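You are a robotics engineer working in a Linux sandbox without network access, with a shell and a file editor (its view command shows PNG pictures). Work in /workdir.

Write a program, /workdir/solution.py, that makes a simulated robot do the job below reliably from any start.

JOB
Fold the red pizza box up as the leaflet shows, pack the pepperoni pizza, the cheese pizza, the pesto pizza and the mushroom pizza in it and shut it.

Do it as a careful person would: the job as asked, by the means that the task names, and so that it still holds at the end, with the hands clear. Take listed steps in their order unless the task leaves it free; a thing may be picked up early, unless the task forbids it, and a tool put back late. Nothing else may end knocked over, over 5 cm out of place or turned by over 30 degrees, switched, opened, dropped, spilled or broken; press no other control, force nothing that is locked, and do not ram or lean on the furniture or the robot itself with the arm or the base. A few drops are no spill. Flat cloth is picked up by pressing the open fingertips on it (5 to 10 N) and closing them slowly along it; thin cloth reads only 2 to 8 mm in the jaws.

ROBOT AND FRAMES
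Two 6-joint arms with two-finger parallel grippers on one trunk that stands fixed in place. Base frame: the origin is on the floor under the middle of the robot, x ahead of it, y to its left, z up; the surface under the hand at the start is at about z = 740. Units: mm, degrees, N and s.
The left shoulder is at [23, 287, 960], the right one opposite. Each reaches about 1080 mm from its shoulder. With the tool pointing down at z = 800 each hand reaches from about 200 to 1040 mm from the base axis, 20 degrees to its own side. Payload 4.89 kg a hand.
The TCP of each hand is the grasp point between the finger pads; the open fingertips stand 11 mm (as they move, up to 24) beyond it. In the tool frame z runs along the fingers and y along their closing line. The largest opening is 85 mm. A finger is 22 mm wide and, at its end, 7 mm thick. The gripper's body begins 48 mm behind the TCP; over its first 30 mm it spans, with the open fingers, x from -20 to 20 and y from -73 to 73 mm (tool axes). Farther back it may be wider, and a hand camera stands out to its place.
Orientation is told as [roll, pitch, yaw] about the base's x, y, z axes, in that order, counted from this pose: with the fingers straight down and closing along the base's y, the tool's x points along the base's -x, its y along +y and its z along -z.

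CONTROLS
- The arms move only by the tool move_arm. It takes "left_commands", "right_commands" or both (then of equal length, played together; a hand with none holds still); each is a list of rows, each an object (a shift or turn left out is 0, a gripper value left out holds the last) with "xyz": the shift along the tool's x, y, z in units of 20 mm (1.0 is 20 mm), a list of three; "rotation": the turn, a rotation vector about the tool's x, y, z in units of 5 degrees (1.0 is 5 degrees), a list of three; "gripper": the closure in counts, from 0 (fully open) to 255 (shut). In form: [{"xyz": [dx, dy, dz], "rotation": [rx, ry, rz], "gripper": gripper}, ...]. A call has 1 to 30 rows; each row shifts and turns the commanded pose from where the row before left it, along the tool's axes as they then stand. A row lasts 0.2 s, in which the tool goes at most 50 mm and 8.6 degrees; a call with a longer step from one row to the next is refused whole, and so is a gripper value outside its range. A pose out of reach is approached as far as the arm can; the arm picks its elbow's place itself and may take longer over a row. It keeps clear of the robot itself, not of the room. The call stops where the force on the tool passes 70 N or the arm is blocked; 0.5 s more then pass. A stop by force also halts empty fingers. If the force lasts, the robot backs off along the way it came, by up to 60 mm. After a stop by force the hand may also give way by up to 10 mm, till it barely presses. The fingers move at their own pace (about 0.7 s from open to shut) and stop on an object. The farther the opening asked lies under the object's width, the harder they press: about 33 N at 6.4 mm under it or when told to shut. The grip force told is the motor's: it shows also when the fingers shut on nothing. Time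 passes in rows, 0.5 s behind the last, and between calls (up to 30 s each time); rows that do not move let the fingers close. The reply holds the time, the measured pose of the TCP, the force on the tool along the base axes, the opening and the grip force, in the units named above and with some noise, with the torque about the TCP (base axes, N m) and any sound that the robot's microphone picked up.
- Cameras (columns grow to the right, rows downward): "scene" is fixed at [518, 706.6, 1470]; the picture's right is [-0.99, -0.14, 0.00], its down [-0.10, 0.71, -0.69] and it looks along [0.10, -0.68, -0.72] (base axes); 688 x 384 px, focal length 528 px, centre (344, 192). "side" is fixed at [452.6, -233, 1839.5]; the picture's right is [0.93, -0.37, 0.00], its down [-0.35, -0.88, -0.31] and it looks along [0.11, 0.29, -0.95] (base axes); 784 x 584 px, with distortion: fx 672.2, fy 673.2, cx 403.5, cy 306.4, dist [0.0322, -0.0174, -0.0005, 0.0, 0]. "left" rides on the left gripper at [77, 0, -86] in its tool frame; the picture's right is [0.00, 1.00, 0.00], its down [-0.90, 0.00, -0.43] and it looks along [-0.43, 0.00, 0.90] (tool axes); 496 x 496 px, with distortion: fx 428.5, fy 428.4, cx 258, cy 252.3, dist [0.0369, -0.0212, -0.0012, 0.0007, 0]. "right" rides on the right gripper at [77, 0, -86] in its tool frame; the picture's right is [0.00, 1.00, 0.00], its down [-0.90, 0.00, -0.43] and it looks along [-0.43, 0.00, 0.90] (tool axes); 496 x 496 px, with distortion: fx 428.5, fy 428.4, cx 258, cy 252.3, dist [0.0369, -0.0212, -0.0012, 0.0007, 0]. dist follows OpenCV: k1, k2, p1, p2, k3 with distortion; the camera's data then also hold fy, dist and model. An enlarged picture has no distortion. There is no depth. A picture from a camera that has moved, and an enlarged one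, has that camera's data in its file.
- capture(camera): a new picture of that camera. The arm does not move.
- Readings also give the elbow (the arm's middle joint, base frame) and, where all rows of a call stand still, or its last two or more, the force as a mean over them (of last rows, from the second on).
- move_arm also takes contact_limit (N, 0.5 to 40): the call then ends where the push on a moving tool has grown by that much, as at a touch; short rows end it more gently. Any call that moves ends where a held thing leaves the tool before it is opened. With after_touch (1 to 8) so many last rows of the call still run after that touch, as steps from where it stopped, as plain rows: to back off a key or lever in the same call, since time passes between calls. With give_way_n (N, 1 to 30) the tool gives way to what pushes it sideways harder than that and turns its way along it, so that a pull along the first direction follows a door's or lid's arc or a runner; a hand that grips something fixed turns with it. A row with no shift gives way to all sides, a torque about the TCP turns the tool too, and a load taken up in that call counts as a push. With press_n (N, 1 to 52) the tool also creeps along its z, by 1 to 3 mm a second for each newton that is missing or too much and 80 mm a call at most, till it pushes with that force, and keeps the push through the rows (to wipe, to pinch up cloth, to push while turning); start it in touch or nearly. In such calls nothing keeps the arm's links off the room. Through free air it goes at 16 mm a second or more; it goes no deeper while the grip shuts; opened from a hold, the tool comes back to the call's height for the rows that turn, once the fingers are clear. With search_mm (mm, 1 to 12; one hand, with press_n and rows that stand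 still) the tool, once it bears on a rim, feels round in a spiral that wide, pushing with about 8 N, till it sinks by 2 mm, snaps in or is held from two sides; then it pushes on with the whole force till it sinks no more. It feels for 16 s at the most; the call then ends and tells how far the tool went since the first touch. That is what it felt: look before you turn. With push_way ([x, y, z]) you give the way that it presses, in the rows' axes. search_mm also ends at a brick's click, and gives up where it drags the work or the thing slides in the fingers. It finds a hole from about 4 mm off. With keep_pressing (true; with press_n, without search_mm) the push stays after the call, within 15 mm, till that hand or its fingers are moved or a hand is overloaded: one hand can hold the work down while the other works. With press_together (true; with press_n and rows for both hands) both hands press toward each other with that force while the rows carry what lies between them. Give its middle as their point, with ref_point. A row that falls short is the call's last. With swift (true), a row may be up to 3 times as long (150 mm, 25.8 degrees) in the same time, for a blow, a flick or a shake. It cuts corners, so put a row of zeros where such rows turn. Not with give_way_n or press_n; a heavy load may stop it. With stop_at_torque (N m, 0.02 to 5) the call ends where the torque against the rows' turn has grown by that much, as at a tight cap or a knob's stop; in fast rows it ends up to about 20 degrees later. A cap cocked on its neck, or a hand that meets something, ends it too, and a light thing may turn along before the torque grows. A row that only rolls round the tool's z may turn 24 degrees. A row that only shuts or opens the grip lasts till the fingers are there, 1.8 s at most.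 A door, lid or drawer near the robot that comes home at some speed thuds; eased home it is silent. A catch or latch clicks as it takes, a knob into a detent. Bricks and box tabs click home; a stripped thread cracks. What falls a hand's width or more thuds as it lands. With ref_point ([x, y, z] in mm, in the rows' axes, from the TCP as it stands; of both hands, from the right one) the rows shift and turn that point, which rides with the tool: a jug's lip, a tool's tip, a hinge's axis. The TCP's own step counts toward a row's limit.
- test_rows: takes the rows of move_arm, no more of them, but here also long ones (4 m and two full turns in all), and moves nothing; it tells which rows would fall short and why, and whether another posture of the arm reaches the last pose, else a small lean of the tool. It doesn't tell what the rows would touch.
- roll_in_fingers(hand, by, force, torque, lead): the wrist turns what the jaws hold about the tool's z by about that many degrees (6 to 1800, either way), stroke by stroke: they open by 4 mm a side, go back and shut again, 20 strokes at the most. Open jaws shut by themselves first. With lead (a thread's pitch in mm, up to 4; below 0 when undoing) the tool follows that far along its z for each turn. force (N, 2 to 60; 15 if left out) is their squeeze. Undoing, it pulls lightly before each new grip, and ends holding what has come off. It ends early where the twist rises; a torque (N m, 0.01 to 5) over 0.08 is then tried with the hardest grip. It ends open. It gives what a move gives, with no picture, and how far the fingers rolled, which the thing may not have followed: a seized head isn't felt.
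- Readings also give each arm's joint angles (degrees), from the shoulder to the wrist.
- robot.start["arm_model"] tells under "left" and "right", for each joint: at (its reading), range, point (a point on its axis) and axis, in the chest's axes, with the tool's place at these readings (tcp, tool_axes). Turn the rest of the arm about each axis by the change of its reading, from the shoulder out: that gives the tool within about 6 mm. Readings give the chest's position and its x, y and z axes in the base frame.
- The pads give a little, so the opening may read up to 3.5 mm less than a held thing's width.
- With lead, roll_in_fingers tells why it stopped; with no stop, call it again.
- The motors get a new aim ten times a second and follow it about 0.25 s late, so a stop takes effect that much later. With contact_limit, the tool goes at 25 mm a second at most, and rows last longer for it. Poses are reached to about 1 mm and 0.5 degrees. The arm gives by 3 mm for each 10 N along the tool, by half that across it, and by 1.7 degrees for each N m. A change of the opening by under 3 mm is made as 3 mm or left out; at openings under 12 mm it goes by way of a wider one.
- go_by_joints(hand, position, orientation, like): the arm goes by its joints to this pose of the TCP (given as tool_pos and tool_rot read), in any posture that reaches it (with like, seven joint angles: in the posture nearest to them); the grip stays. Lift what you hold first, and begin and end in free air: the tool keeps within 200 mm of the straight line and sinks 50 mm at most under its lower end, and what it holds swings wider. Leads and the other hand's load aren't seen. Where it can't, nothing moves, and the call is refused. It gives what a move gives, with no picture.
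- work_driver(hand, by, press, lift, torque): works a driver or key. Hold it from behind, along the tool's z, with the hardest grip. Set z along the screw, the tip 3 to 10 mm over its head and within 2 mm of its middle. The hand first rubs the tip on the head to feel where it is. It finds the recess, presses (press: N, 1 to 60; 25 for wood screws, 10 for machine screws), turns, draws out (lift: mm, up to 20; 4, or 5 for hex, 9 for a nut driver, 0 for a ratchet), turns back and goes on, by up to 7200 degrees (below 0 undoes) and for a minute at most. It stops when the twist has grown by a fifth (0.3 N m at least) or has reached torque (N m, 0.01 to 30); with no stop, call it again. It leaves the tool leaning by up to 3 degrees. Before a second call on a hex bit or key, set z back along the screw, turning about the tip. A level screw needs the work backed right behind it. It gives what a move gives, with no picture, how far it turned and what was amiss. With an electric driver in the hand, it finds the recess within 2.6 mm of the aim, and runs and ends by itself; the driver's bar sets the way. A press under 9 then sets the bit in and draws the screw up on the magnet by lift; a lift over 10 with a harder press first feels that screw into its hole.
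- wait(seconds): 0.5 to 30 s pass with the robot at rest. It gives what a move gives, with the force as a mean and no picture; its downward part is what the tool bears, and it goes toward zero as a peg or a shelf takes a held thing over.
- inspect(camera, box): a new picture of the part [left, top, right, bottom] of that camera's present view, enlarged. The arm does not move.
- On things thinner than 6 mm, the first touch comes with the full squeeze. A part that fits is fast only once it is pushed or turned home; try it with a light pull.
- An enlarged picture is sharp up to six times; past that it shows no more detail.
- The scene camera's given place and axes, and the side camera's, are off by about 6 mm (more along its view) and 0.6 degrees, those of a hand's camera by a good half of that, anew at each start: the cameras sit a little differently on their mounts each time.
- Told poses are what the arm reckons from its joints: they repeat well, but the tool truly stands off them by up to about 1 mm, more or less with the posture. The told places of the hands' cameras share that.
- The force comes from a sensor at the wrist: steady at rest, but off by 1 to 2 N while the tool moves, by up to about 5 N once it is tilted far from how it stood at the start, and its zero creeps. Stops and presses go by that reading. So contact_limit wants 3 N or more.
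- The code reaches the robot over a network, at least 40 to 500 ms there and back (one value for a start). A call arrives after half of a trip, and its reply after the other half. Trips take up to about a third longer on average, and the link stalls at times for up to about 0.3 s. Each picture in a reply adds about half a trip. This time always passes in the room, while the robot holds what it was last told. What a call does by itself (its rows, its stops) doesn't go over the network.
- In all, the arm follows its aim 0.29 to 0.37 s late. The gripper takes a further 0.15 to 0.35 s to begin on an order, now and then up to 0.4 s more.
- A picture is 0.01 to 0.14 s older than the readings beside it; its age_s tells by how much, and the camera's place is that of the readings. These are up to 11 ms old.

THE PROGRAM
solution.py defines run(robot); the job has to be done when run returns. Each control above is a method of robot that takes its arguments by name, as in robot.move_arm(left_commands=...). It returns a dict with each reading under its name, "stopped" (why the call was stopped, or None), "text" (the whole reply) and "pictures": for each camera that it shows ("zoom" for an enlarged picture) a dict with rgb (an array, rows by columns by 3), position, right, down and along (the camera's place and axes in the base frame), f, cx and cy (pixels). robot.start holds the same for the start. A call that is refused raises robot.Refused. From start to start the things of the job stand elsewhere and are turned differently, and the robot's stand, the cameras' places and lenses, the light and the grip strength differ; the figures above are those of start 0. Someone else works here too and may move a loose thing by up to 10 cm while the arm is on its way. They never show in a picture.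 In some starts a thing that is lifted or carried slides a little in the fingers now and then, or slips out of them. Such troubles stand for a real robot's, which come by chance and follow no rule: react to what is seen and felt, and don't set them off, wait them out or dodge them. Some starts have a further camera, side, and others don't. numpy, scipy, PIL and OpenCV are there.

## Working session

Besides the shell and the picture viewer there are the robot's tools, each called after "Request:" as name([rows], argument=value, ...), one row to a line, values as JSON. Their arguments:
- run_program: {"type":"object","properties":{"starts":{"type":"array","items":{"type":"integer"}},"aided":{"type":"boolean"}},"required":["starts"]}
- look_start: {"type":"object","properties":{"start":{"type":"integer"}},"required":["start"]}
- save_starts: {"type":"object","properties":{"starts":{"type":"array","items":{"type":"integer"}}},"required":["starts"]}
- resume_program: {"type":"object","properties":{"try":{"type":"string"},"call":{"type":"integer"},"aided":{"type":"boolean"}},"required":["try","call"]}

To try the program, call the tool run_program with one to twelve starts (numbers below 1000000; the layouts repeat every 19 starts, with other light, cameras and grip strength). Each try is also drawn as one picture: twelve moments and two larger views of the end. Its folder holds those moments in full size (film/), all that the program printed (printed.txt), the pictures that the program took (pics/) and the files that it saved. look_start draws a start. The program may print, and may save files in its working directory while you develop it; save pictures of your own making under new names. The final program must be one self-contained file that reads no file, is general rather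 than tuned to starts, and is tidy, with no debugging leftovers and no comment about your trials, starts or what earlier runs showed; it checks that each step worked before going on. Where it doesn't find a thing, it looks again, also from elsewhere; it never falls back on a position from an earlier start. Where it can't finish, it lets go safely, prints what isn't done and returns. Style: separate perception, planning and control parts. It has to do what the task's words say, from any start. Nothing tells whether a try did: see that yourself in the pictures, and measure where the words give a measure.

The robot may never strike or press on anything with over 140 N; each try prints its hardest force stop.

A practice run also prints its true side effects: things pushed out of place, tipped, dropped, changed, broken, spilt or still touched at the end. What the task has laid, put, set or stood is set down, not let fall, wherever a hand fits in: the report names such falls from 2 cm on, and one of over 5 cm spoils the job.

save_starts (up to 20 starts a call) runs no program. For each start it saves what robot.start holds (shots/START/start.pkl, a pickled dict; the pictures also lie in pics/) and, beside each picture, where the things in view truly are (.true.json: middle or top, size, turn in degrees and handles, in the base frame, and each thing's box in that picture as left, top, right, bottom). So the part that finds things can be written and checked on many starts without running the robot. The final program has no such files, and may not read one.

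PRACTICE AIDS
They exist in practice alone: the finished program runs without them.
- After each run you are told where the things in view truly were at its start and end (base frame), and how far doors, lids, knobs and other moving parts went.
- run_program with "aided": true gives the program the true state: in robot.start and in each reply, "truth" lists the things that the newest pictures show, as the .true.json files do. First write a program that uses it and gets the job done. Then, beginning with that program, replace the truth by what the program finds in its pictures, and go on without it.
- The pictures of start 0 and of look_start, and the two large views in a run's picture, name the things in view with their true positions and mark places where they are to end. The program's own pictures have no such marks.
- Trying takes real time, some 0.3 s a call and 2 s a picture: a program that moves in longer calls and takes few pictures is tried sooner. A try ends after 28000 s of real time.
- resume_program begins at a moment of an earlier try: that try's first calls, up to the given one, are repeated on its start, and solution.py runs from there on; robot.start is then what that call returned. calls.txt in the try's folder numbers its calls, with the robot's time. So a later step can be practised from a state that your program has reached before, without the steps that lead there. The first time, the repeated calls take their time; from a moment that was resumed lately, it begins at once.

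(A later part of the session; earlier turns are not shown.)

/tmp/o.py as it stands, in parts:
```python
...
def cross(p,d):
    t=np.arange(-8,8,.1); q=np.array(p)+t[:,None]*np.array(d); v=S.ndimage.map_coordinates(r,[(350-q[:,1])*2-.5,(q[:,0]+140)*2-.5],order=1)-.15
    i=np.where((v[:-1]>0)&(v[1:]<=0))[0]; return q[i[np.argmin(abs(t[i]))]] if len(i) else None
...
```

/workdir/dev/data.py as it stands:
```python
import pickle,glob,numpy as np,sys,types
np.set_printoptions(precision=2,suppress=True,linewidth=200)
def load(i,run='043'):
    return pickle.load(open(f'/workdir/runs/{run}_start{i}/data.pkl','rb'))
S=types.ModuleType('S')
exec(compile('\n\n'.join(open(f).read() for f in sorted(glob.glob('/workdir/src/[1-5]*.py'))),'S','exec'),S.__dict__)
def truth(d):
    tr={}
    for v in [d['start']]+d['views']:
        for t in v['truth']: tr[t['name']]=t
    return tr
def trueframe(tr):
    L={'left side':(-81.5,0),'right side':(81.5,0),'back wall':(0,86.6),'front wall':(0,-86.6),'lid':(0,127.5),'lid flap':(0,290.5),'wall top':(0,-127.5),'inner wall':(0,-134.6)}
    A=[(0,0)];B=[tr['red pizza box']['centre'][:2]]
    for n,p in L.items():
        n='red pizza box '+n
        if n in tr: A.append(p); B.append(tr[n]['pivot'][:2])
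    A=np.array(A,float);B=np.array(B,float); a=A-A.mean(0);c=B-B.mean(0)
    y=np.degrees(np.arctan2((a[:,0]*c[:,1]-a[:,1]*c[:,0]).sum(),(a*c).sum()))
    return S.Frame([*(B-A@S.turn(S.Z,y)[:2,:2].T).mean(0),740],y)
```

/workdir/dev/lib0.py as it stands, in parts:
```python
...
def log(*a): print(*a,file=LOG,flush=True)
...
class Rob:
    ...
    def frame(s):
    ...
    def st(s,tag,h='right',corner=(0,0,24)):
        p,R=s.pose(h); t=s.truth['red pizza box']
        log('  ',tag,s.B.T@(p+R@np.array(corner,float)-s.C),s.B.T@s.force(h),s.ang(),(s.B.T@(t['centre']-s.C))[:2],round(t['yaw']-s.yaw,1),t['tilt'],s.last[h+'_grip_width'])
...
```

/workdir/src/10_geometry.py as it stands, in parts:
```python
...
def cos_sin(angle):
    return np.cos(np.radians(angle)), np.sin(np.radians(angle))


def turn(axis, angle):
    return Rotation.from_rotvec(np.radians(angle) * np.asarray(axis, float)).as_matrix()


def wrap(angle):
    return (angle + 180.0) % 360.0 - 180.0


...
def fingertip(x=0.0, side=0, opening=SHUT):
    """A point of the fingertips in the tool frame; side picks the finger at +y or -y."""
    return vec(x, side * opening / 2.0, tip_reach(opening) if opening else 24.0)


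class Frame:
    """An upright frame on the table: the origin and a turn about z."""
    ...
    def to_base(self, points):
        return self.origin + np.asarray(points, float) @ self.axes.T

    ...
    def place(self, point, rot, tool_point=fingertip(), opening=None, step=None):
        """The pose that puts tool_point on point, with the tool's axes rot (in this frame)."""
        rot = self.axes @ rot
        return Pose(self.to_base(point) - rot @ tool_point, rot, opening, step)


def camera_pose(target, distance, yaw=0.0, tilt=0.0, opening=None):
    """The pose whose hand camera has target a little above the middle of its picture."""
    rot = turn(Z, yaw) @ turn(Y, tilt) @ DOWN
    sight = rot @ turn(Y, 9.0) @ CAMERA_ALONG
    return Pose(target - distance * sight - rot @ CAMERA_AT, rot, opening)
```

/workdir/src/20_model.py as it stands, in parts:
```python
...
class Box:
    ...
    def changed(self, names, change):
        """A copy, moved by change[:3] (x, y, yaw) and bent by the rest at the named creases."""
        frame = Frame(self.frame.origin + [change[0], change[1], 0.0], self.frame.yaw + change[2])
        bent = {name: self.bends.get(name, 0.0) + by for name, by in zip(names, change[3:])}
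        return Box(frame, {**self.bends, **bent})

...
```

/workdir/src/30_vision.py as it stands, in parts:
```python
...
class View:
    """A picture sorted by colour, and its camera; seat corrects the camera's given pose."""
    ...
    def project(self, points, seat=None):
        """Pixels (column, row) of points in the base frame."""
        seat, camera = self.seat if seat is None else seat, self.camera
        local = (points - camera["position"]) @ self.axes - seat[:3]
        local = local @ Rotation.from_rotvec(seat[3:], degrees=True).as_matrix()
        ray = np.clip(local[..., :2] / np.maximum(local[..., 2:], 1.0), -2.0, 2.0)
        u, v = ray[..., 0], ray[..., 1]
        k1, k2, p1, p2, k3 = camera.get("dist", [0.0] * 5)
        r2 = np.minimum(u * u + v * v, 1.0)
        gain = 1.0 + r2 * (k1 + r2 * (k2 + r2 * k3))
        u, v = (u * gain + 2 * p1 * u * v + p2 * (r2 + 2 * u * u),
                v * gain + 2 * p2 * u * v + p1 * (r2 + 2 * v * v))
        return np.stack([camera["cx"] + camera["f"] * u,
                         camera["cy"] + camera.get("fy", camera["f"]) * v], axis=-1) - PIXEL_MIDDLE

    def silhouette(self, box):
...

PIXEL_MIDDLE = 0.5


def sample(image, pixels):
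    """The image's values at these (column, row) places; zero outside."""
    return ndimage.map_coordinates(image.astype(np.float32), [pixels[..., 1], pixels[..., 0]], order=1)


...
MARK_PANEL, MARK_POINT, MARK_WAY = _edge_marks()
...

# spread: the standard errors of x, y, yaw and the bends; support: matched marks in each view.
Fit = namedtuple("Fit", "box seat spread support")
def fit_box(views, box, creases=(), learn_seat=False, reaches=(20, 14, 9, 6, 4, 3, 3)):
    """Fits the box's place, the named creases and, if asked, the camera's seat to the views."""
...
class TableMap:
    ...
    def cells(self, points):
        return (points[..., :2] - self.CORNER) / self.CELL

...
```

```bash
cd /workdir; cat > /tmp/p.py <<'EOF'
import sys,time; sys.path.insert(0,'/workdir/dev')
from data import *
import cv2
g=np.stack(np.meshgrid(np.arange(-40,40.1,.5),np.arange(-40,40.1,.5),indexing='ij'),-1); r=np.hypot(g[...,0],g[...,1])
rows=[];st={}
for i in range(10):
    d=load(i); F=trueframe(truth(d)); tr=truth(d)
    V=[S.View(v['pic'],np.zeros(6)) for v in d['views'] if v['cam']=='right' and v['tag']=='cal']
    f=S.fit_box(V,S.Box(F),learn_seat=True)
    v=[v for v in d['views'] if v['tag']=='tray'][0]; w=S.View(v['pic'],f.seat); row=[]
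    for n in('pepperoni','cheese','pesto','mushroom'):
        c=np.array(tr[n+' pizza']['centre']); P=np.concatenate([g+c[:2],r[...,None]*0+761],-1); px=w.project(P)
        row.append(np.stack([S.sample(v['pic']['rgb'][...,k],px) for k in range(3)],-1))
        tab=np.median(w.light[w.table])
        A=np.stack([S.sample(w.redness,px),S.sample(w.blueness,px),S.sample(w.light,px)/tab],-1)
        st.setdefault(n,[]).append([A[(r>=a)&(r<b)].mean(0) for a,b in((0,18),(18,20),(20,21),(21,22),(22,23),(23,24),(24,25),(25,26),(26,27),(30,34))])
    if i<3: rows.append(np.hstack(row))
for n in st: a=np.array(st[n]); print(n,'\n',a.mean(0).T,a[:,0].std(0))
cv2.imwrite('/workdir/pics/m.png',np.vstack(rows)[...,::-1])
EOF
python3 /tmp/p.py
```

```text
pepperoni 
 [[ 0.37  0.34  0.3   0.25  0.18  0.12  0.07  0.04 -0.   -0.1 ]
 [-0.04 -0.09 -0.11 -0.12 -0.12 -0.11 -0.08 -0.03  0.03  0.15]
 [ 0.46  0.52  0.56  0.61  0.69  0.74  0.72  0.64  0.58  0.73]] [0.03 0.03 0.04]
cheese 
 [[ 0.06  0.01  0.02  0.04  0.05  0.06  0.06  0.03 -0.01 -0.1 ]
 [-0.33 -0.32 -0.29 -0.26 -0.22 -0.17 -0.11 -0.04  0.03  0.15]
 [ 1.05  1.21  1.14  1.05  0.93  0.83  0.74  0.64  0.59  0.74]] [0.   0.02 0.02]
pesto 
 [[-0.14 -0.17 -0.14 -0.08 -0.01  0.03  0.04  0.03 -0.01 -0.1 ]
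 [-0.12 -0.22 -0.23 -0.21 -0.18 -0.13 -0.08 -0.03  0.03  0.15]
 [ 1.09  0.94  0.9   0.87  0.84  0.81  0.75  0.65  0.59  0.72]] [0.   0.02 0.03]
mushroom 
 [[-0.02 -0.04 -0.03 -0.    0.03  0.05  0.05  0.03 -0.   -0.1 ]
 [ 0.05  0.06  0.04  0.01 -0.04 -0.07 -0.06 -0.03  0.03  0.15]
 [ 1.15  1.33  1.27  1.14  0.99  0.86  0.75  0.65  0.59  0.72]] [0.   0.   0.03][ WARN:0@5.387] global loadsave.cpp:1063 imwrite_ Unsupported depth image for selected encoder is fallbacked to CV_8U.
```

View /workdir/pics/m.png

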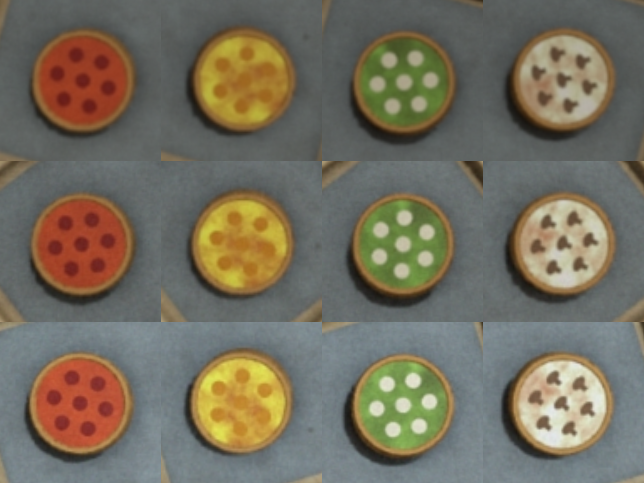

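```bash
cd /workdir; python3 - <<'EOF'
p='src/30_vision.py'; s=open(p).read()
s=s.replace('''axis=-1) - PIXEL_MIDDLE''','''axis=-1) - 0.5''').replace('''PIXEL_MIDDLE = 0.5


''','')
s=s.replace('''# spread: the standard''','''def rough_fit(views, box, creases=()):
    """Walks the box's place and the named creases to where it covers card and not table."""
    def score(trial):
        masks = [view.silhouette(trial) for view in views]
        return sum(int(view.card[mask].sum()) - int(view.table[mask].sum())
                   for view, mask in zip(views, masks))

    units = np.diag([1.0, 1.0, 0.3] + [0.7] * len(creases))
    best = score(box)
    for size in (24, 12, 6, 3):
        before = None
        while best != before:
            before = best
            for unit in [*units, *-units]:
                trial = box.changed(creases, size * unit)
                if (value := score(trial)) > best + 15 * size:
                    best, box = value, trial
    return box


# spread: the standard''')
s+='''

PIZZA_RADIUS, PIZZA_HEIGHT = 26.0, 16.0
TRAY_FLOOR = 5.0
CRUST = vec(0.06, -0.11)        # colours as redness and blueness
TOPPINGS = {"pepperoni": vec(0.36, -0.07), "cheese": vec(0.03, -0.33),
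            "pesto": vec(-0.16, -0.18), "mushroom": vec(-0.03, 0.055)}


def find_pizzas(view, middle, span):
    """The middles of the pizzas' tops that are seen within span of middle, on its level."""
    offsets = np.arange(-span, span + 1.0)
    points = middle + np.stack(np.meshgrid(offsets, offsets, [0.0], indexing="ij"), axis=-1)[:, :, 0]
    pixels = view.project(points)
    colour = np.dstack([sample(view.redness, pixels), sample(view.blueness, pixels)])
    colour[sample(view.lit, pixels) < 0.5] = (-0.1, 0.25)
    radius = np.hypot(*np.mgrid[-26:27, -26:27])

    def mean(image, inner, outer):
        ring = ((radius >= inner) & (radius <= outer)).astype(np.float32)
        return cv2.filter2D(image, -1, ring / ring.sum())

    no_crust = mean(((colour - CRUST) ** 2).sum(axis=2), 22.5, 25.0)
    found = {}
    for name, topping in TOPPINGS.items():
        cost = (no_crust + mean(((colour - topping) ** 2).sum(axis=2), 17.5, 20.5)
                + 3.0 * ((mean(colour, 0.0, 20.0) - topping) ** 2).sum(axis=2))
        cost[~spotted(view, pixels, mean)] = 1.0
        best = np.unravel_index(cost.argmin(), cost.shape)
        found[name] = (points[best], cost[best])
    return found


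def spotted(view, pixels, mean):
    shade = np.log(sample(view.light, pixels) + 1.0)
    return mean((shade - cv2.GaussianBlur(shade, (0, 0), 4.0)) ** 2, 0.0, 17.0) > 0.03 ** 2
'''
open(p,'w').write(s)
EOF
cat > /tmp/p.py <<'EOF'
import sys,time; sys.path.insert(0,'/workdir/dev')
from data import *
for i in range(10):
    d=load(i); F=trueframe(truth(d)); tr=truth(d)
    V=[S.View(v['pic'],np.zeros(6)) for v in d['views'] if v['cam']=='right' and v['tag']=='cal']
    f=S.fit_box(V,S.Box(F),learn_seat=True); o=''
    for tag in('survey','tray','hover'):
        v=[v for v in d['views'] if v['tag']==tag and v['cam']=='right'][0]; w=S.View(v['pic'],f.seat)
        t=time.time(); r=S.find_pizzas(w,S.vec(*tr['pizza project tray']['centre'][:2],761),300)
        o+=' | '+' '.join('%.1f/%.0f'%(np.linalg.norm((p-tr[n+' pizza']['centre'])[:2]),c*1000) for n,(p,c) in r.items())
    r=S.find_pizzas(V[1],F.to_base([0,0,21]),300); o+=' || '+' '.join('%.0f/%.0f'%(np.linalg.norm((p-tr[n+' pizza']['centre'])[:2]),c*1000) for n,(p,c) in r.items())
    print(i,o)
EOF
python3 /tmp/p.py
```

```text
0  | 2.2/11 2.2/9 2.0/20 1.4/11 | 1.0/8 1.0/10 1.4/13 0.0/4 | 245.0/182 5.0/254 4.2/105 0.0/16 || 462/155 131/419 178/239 101/30
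1  | 1.0/9 1.0/10 1.4/19 1.4/9 | 1.4/7 1.0/11 2.0/17 1.0/4 | 202.5/199 2.0/95 17.0/228 0.0/9 || 419/165 166/421 182/242 113/30
2  | 1.0/11 1.0/11 1.0/14 0.0/6 | 0.0/6 0.0/8 1.0/16 1.4/4 | 158.5/483 2.2/78 3.6/104 0.0/15 || 295/145 538/391 544/240 463/35
3  | 2.2/29 2.0/13 1.4/15 1.4/7 | 2.0/9 1.4/11 2.0/11 1.4/3 | 4.5/237 2.2/21 5.0/117 2.2/16 || 477/158 21/108 191/239 330/27
4  | 2.8/26 3.6/17 2.8/18 3.2/12 | 1.0/8 1.4/11 1.0/15 1.0/4 | 269.9/475 12.2/127 160.6/236 1.4/9 || 362/140 127/264 198/239 4/9
5  | 1.0/43 1.0/18 1.0/28 1.0/9 | 1.4/31 1.0/11 1.0/13 1.0/4 | 217.1/431 2.0/35 122.5/164 2.2/7 || 443/154 500/406 313/234 379/30
6  | 2.2/28 1.0/12 3.0/18 2.0/10 | 1.0/9 1.4/13 1.0/15 0.0/4 | 3.2/40 2.8/14 2.8/109 2.8/16 || 400/113 70/301 611/228 146/15
7  | 1.0/21 2.2/9 2.0/18 2.0/7 | 1.0/12 2.0/10 0.0/14 1.4/4 | 167.4/426 3.6/26 0.0/27 2.0/10 || 411/159 398/401 390/240 543/35
8  | 3.6/11 5.0/14 3.6/21 3.6/10 | 2.2/21 3.6/9 2.0/16 2.2/5 | 171.8/410 114.3/266 2.0/41 1.4/10 || 311/147 460/392 352/240 562/35
9  | 1.0/10 1.4/11 1.0/12 1.4/6 | 1.0/9 2.2/10 2.0/10 2.2/4 | 158.4/522 122.4/192 2.2/35 1.4/10 || 546/160 311/435 315/248 525/34
```

```bash
cd /workdir; python3 - <<'EOF'
p='src/30_vision.py'; s=open(p).read()
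s=s[:s.index('PIZZA_RADIUS, PIZZA_HEIGHT')]+'''PIZZA_WIDTH, PIZZA_HEIGHT = 52.0, 16.0
TRAY_FLOOR = 5.0
CRUST = vec(0.06, -0.11)        # redness and blueness

# glow: the log of how much lighter than the crust it is; slack: the worst match that counts.
Topping = namedtuple("Topping", "colour glow slack")
TOPPINGS = {"pepperoni": Topping(vec(0.36, -0.07), -0.3, 0.075),
            "cheese": Topping(vec(0.03, -0.33), 0.45, 0.06),
            "pesto": Topping(vec(-0.16, -0.18), 0.15, 0.06),
            "mushroom": Topping(vec(-0.03, 0.055), 0.55, 0.025)}


def find_pizzas(view, middle, span):
    """The middles of the pizzas' tops that are seen within span of middle, on its level."""
    offsets = np.arange(-span, span + 1.0)
    points = middle + np.stack(np.meshgrid(offsets, offsets, [0.0], indexing="ij"), axis=-1)[:, :, 0]
    pixels = view.project(points)
    colour = np.dstack([sample(view.redness, pixels), sample(view.blueness, pixels)])
    colour[sample(view.lit, pixels) < 0.5] = (-0.1, 0.25)
    shade = np.log(sample(view.light, pixels) + 1.0)
    radius = np.hypot(*np.mgrid[-26:27, -26:27])

    def mean(image, inner, outer):
        ring = ((radius >= inner) & (radius <= outer)).astype(np.float32)
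        return cv2.filter2D(image, -1, ring / ring.sum())

    crust, border = (22.5, 25.0), (17.5, 20.5)
    no_crust = mean(((colour - CRUST) ** 2).sum(axis=2), *crust)
    glow, inside = mean(shade, *border) - mean(shade, *crust), mean(colour, 0.0, 20.0)
    found = {}
    for name, topping in TOPPINGS.items():
        cost = (no_crust + mean(((colour - topping.colour) ** 2).sum(axis=2), *border)
                + 3.0 * ((inside - topping.colour) ** 2).sum(axis=2) + 0.1 * (glow - topping.glow) ** 2)
        best = np.unravel_index(cost.argmin(), cost.shape)
        if cost[best] < topping.slack:
            found[name] = points[best]
    return found
'''
open(p,'w').write(s)
EOF
sed -i 's/^for i in range(10):/exec(open("\/workdir\/src\/30_vision.py").read().replace("if cost[best] < topping.slack","if 1").replace("= points[best]","=points[best],cost[best]"),S.__dict__)\nfor i in range(10):/' /tmp/p.py; python3 /tmp/p.py
```

```text
0  | 2.2/11 2.2/9 2.0/20 1.4/12 | 1.0/10 1.0/10 1.4/13 0.0/4 | 250.0/174 3.2/261 2.8/113 0.0/16 || 462/155 389/429 505/235 445/40
1  | 1.0/9 1.0/10 1.4/20 1.4/9 | 2.2/8 1.0/11 2.0/17 1.0/4 | 201.4/209 4.2/105 236.2/238 0.0/9 || 419/165 439/422 507/239 508/40
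2  | 1.0/12 1.0/11 1.0/14 0.0/7 | 1.0/6 0.0/9 1.0/16 1.4/4 | 149.1/505 2.2/78 2.2/122 0.0/16 || 295/145 534/389 545/221 468/40
3  | 2.2/31 2.0/13 1.4/15 1.4/7 | 2.0/11 1.4/11 2.0/11 1.4/3 | 1.0/291 2.2/21 3.2/125 1.4/16 || 477/158 21/123 550/238 472/39
4  | 2.8/26 3.6/18 2.8/18 3.2/13 | 1.0/9 1.4/12 1.0/15 1.0/5 | 226.7/533 13.6/143 218.7/233 1.4/9 || 363/141 128/309 182/241 4/11
5  | 1.4/45 1.0/18 1.0/28 1.4/10 | 1.4/31 1.0/11 1.0/13 1.0/5 | 217.2/438 2.0/35 122.5/172 2.2/8 || 443/154 500/406 455/231 379/40
6  | 2.2/28 1.0/12 3.0/18 2.0/12 | 1.0/10 1.4/13 1.0/15 1.0/4 | 3.2/43 2.8/15 2.8/109 2.8/16 || 400/113 72/327 598/222 146/26
7  | 1.0/22 2.2/9 2.0/18 2.0/7 | 1.0/12 2.0/11 0.0/14 1.4/4 | 168.1/430 3.6/26 0.0/48 2.0/10 || 411/159 383/405 304/233 560/41
8  | 3.6/11 5.0/14 3.6/21 3.6/12 | 2.2/21 3.6/9 2.0/17 2.2/6 | 171.1/417 114.6/270 5.4/101 1.0/10 || 311/147 459/397 337/229 570/41
9  | 1.0/10 1.4/11 1.0/13 1.4/7 | 1.0/11 2.2/10 2.0/10 2.2/4 | 157.5/531 122.4/204 2.2/35 1.4/10 || 546/160 485/429 622/231 527/41
```

```bash
cd /workdir; sed -i 's/0.55, 0.025)/0.55, 0.024)/' src/30_vision.py; cat > src/40_planning.py <<'EOF'
# ======================================================================================
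# Planning: where to look
# ======================================================================================

SHOULDERS = {hand: vec(60, 420 * OWN_SIDE[hand], 960) for hand in HANDS}
PARKED = {"left": Pose(vec(480, 450, 1100), DOWN), "right": Pose(vec(480, -330, 1100), DOWN)}
WRIST_BEHIND, WRIST_REACH = 265.0, 875.0

# Spots on the table (x, y) for the left and the right camera; later rounds look elsewhere.
SURVEYS = (((500, 200), (500, -250)), ((650, 60), (680, -380)), ((420, 380), (400, -120)))

# Views that tell a camera's seat: the spot along the blank, distance, yaw and tilt.
SEAT_VIEWS = ((-40, 330, -75, 5), (180, 330, -75, 20), (70, 460, 0, 15),
              (180, 330, 75, 5), (-40, 330, 75, 20), (70, 380, 0, -10))


def view_from(hand, target, distance, yaw=0.0, tilt=15.0, opening=85.0):
    """A pose for a picture of target, drawn back toward the shoulder where it is too far."""
    pose = camera_pose(target, distance, yaw, tilt, opening)
    arm = pose.pos - WRIST_BEHIND * pose.rot[:, 2] - SHOULDERS[hand]
    allowed = np.sqrt(WRIST_REACH ** 2 - arm[2] ** 2)
    excess = max(0.0, 1.0 - allowed / np.linalg.norm(arm[:2]))
    return pose._replace(pos=pose.pos - excess * vec(arm[0], arm[1], 0))


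# ======================================================================================
# Planning: sliding the flat blank to where both hands can work on it
# ======================================================================================

NOTCH = vec(105.5, 138.8, -1.5)         # a shut gripper's place between back ear and wing
BESIDE_NOTCH = vec(126.0, 149.0, 0.0)


def plan_slide(chart, box):
    """Frames that take the blank, clear of other things, to lie with its lid to the left."""
    clearance, rim, start = chart.clearance(box), MARK_POINT[::3], box.frame

    def crowding(frame, wanted):
        room = ndimage.map_coordinates(clearance, chart.cells(frame.to_base(rim)).T, order=1)
        lack = np.maximum(wanted - room, 0.0)
        return lack.max() ** 2 + np.mean(lack ** 2)

    wish = vec(np.clip(start.origin[0], 540.0, 600.0), 40.0, start.origin[2])
    places = [Frame(wish + [x, y, 0], 0.0) for x in range(-30, 31, 10) for y in range(-20, 141, 10)]
    goal = min(places, key=lambda frame: crowding(frame, 55.0) + np.linalg.norm(frame.origin - wish))
    swing = np.clip(wrap(-start.yaw), -115.0, 115.0)
    middle = vec(0, 70, 0)
    first, last = start.to_base(middle), goal.to_base(middle)

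    def route(detour, count):
        frames = []
        for part in np.linspace(0.0, 1.0, count + 1)[1:]:
            yaw = start.yaw + part * swing
            at = first + part * (last - first) + np.sin(np.pi * part) * detour
            frames.append(Frame(at - turn(Z, yaw) @ middle, yaw))
        return frames

    detours = [vec(x, y, 0) for x in range(-80, 81, 20) for y in range(-80, 141, 20)]
    return route(min(detours, key=lambda detour: np.linalg.norm(detour) + sum(
        crowding(frame, 35.0) for frame in route(detour, 16))), 24)


def notch_pose(frame, hand, spot, start_yaw):
    """A shut gripper at spot by the notch that is nearer to this hand when the slide starts."""
    flank = OWN_SIDE[hand] * np.sign(wrap(start_yaw) or 1.0)
    rot = DOWN if abs(wrap(start_yaw)) < 125.0 else turn(Z, 180) @ DOWN
    return frame.place(spot * [flank, 1, 1], rot, opening=SHUT)


# ======================================================================================
# Planning: the folds, in the box's frame
# ======================================================================================

def leaning(hand, lean):
    """Tool axes with the camera on the hand's own side and the body leaning out to it."""
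    return turn(X, -lean * OWN_SIDE[hand]) @ turn(Z, -90 * OWN_SIDE[hand]) @ DOWN


def pin_pose(frame, hand, y, height):
    """The shut fingers leaning over the spot on the floor that they pin down."""
    return frame.place((0, y + OWN_SIDE[hand] * 0.65 * max(height - 10, 0), height),
                       leaning(hand, 35), fingertip(FINGER_HALF), SHUT)


class EdgeLift:
    """Lifts a flat panel by pushing a finger against its edge and leaning it in under."""

    def __init__(self, frame, edge, outward, rot, way, length):
        self.frame, self.edge, self.outward, self.rot = frame, vec(*edge, 0), vec(*outward, 0), rot
        self.way, self.length = vec(*way, 0), length
        self.corner = fingertip() - FINGER_HALF * (rot.T @ self.outward)

    def beside(self, gap, height):
        return self.frame.place(self.edge + gap * self.outward + height * Z, self.rot, self.corner, SHUT)

    def raised(self, angle, squeeze):
        """The edge raised by angle, and the finger aimed so far into it."""
        c, s = cos_sin(angle)
        edge = self.edge + self.length * ((c - 1.0) * self.way + s * Z)
        inward = -(self.outward + (self.outward @ self.way) * ((c - 1.0) * self.way + s * Z))
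        lean = turn(np.cross(Z, self.outward), np.clip(1.8 * (edge[2] - 1.0), 0.0, 35.0))
        return self.frame.place(edge + squeeze * inward - Z, lean @ self.rot, self.corner, SHUT, 4.0)


def side_lift(frame, s):
    return EdgeLift(frame, (s * (SIDE_X + SIDE_HEIGHT), -10), (s, 0), DOWN, (s, 0), SIDE_HEIGHT)


def front_lift(frame):
    return EdgeLift(frame, (0, -173), (0, -1), leaning("right", 0), (0, -1), 173 - WALL_Y)


def back_lift(frame):
    return EdgeLift(frame, (-LID_HALF - WING_WIDTH, WALL_Y + 95), (-1, 0), DOWN, (0, 1), 95.0)


def side_pose(frame, s, angle):
    """The finger behind the side (s: +1 right, -1 left) that is bent by angle."""
    c, sine = cos_sin(angle)
    if angle <= 90:
        x, z = SIDE_HEIGHT * c + SKIN * sine, np.clip(SIDE_HEIGHT * sine - 8, 1, 33)
    else:
        x, z = 33 * c + SKIN * sine, SKIN + 33 * sine - SKIN * c
    return frame.place((s * (SIDE_X + x), 45, z), DOWN, fingertip(s * FINGER_HALF), SHUT)


def ear_pose(frame, s, end, angle, height=14.0):
    """The finger behind the ear (end: +1 back, -1 front) that is bent by angle."""
    c, sine = cos_sin(angle)
    along, behind = vec(-s * sine, end * c, 0), vec(s * c, end * sine, 0)
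    bulk = max(FINGER_HALF * abs(c) + 5.8 * abs(sine), 7 * abs(c) + 12.7 * abs(sine))
    at = vec(s * SIDE_X, end * EAR_Y, height) + (30 if end > 0 else 33) * along + (SKIN + bulk) * behind
    return frame.place(at, DOWN, opening=SHUT)


def front_pose(frame, y, z, step=6.0):
    return frame.place((0, y, z), leaning("right", 0), fingertip(-FINGER_HALF), SHUT, step)


def front_roll_path(frame):
    """Stands the raised front wall up, then rolls its top and its inner half over the ears."""
    top = SKIN + WALL_HEIGHT
    path = [front_pose(frame, -WALL_Y - SKIN - 86.5 * c, min(86.5 * s - 10, 75))
            for c, s in map(cos_sin, (50, 60, 70, 80, 90))]
    path += [front_pose(frame, -WALL_Y + 38 * s - SKIN * c, top + 38 * c + SKIN * s)
             for c, s in map(cos_sin, range(15, 91, 15))]
    path += [front_pose(frame, INNER_WALL_Y + 2 * FINGER_HALF + 26 * c + SKIN * s, top - 26 * s + SKIN * c)
             for c, s in map(cos_sin, range(0, 76, 15))]
    return path


def wall_pinch_pose(frame, y, z, opening, tilt=0.0, asked=None, step=None):
    """The open gripper astride the front wall, given by the tip of its outer finger."""
    return frame.place((0, y, z), turn(X, tilt) @ DOWN, fingertip(0, -1, opening),
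                       opening if asked is None else asked, step)


def wall_gather_path(frame):
    """With one finger behind the front wall, the other sweeps the inner half down to it."""
    path = []
    for angle, radius in ((10, 27), (20, 27), (30, 28), (40, 30), (50, 32), (60, 34), (65, 36)):
        c, s = cos_sin(angle)
        tilt = max(0.0, 25.0 * (1.0 - angle / 60.0))
        y, z = INNER_WALL_Y + radius * c + SKIN * s, SKIN + WALL_HEIGHT - radius * s + SKIN * c
        opening = (y + 88.0) / cos_sin(tilt)[0]
        path.append(wall_pinch_pose(frame, -88, z - opening * cos_sin(tilt)[1], opening, tilt))
    return path


def lid_carry_pose(frame, radius, angle):
    """The leaning finger under the lid, which stands out straight from the back wall."""
    c, s = cos_sin(angle)
    return frame.place((0, WALL_Y + SKIN + radius * c, radius * s), leaning("left", 45),
                       fingertip(-FINGER_HALF), SHUT)


def lid_axes(slope):
    """The ways along the lid, and out of its inner face, when it stands at this slope."""
    c, s = cos_sin(slope)
    return vec(0, c, s), vec(0, -s, c)


def lid_crease(slope):
    """The middle of the lid's crease; it rides on the back wall, which stops upright."""
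    return vec(0, WALL_Y, SKIN) + WALL_HEIGHT * lid_axes(min(slope, 90.0))[0]


def wing_pose(frame, s, slope, at, roll, opening, tool_point=None, tilt=0.0):
    """The gripper reaching down along the lid at the crease of a wing.

    at: outward from the crease, out of the lid's face, and up the lid.
    roll: the angle of the closing line from the outward way.
    """
    along, face = lid_axes(slope)
    c, sine = cos_sin(roll)
    closing = c * s * X + sine * face
    rot = turn(X, -tilt) @ np.column_stack([np.cross(closing, along), -closing, -along])
    point = lid_crease(slope) + (LID_HALF + at[0]) * s * X + at[1] * face + at[2] * along
    return frame.place(point, rot, fingertip(0, 0, opening) if tool_point is None else tool_point, opening)


def wing_pinch_pose(frame, s, slope, angle, opening=3.0, up=126.0, radius=24.0):
    """The fingers on both faces of a wing that is bent by angle."""
    c, sine = cos_sin(angle)
    pose = wing_pose(frame, s, slope, (radius * c, radius * sine, up), 90 + angle, opening)
    return pose._replace(opening=SHUT) if opening <= 3.0 else pose


WING_STRADDLE = 27.0    # how far in from the wing's crease the lower finger backs the lid


def wing_straddle_pose(frame, s, slope, out, height, roll, opening, up=128.0):
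    """The open gripper astride lid and wing, given by the corner of its lower finger."""
    return wing_pose(frame, s, slope, (out, height, up), roll, opening,
                     fingertip(s * -FINGER_HALF * WING_SIGN, 1, opening), tilt=8.0)


def wing_squeeze_path(frame, s, slope):
    """With one finger under the lid, the other sweeps the standing wing over onto it."""
    path = []
    for c, sine in map(cos_sin, (55, 70, 85, 100, 115, 130)):
        across = vec(31 * c + SKIN * sine + WING_STRADDLE, 31 * sine - SKIN * c + SKIN)
        span = np.linalg.norm(across)
        roll = min(90.0, np.degrees(np.arctan2(across[1], across[0]) + np.arcsin(9.0 / span)))
        path += [wing_straddle_pose(frame, s, slope, -WING_STRADDLE, -SKIN, roll,
                                    np.sqrt(span ** 2 - 9.0 ** 2))] * 3
    return path


def flap_pinch_pose(frame, slope, angle, opening=3.0, radius=9.0, raised=0.0):
    """The fingers on both faces of the flap that is bent by angle; the lid dips meanwhile."""
    slope = slope - 8.0 * angle / 90.0 + raised
    along, face = lid_axes(slope)
    c, s = cos_sin(angle)
    way, closing = c * along + s * face, c * face - s * along
    pose = frame.place(lid_crease(slope) + LID_LENGTH * along + radius * way,
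                       np.column_stack([np.cross(closing, way), -closing, -way]),
                       fingertip(0, 0, opening), opening)
    return pose._replace(opening=SHUT) if opening <= 3.0 else pose
EOF
python3 - <<'EOF'
import sys; sys.path.insert(0,'/workdir/dev')
from data import *
import os; os.chdir('/tmp')
g={}
exec(open('/workdir/dev/lib0.py').read()+open('/workdir/dev/m1.py').read()+open('/workdir/dev/m2.py').read(),g)
class B: pass
b=B(); b.C=np.array([500,50,740.]); b.B=g['rz'](3); b.at=lambda *a: g['Rob'].at(b,*a)
F=S.Frame(b.C,3)
for sg in (1,-1):
  S.WING_SIGN=sg
  for s in(1,-1):
    p=g['wingpose'](b,s,44,-27,-1.3,128,60,50,(-11,-25),8); q=S.wing_straddle_pose(F,s,44,-27,-1.3,60,50); print(sg,s,p[0]-q.pos,abs(p[1]-q.rot).max())
p=g['flappose'](b,43-8*50/90,9*g['cs'](50)[0],9*g['cs'](50)[1],140,3,0); q=S.flap_pinch_pose(F,43,50); print(p[0]-q.pos,abs(p[1]-q.rot).max())
print(abs(g['holdR']('right')-S.leaning('right',35)).max())
EOF
```

```text
1 1 [18.7  7.6 -8.9] 0.0
1 -1 [-19.4   5.6  -8.9] 0.0
-1 1 [-0.   0.1  0. ] 0.0
-1 -1 [-0.   0.1  0. ] 0.0
[-0.   0.1  0. ] 3.3306690738754696e-16
0.0
```

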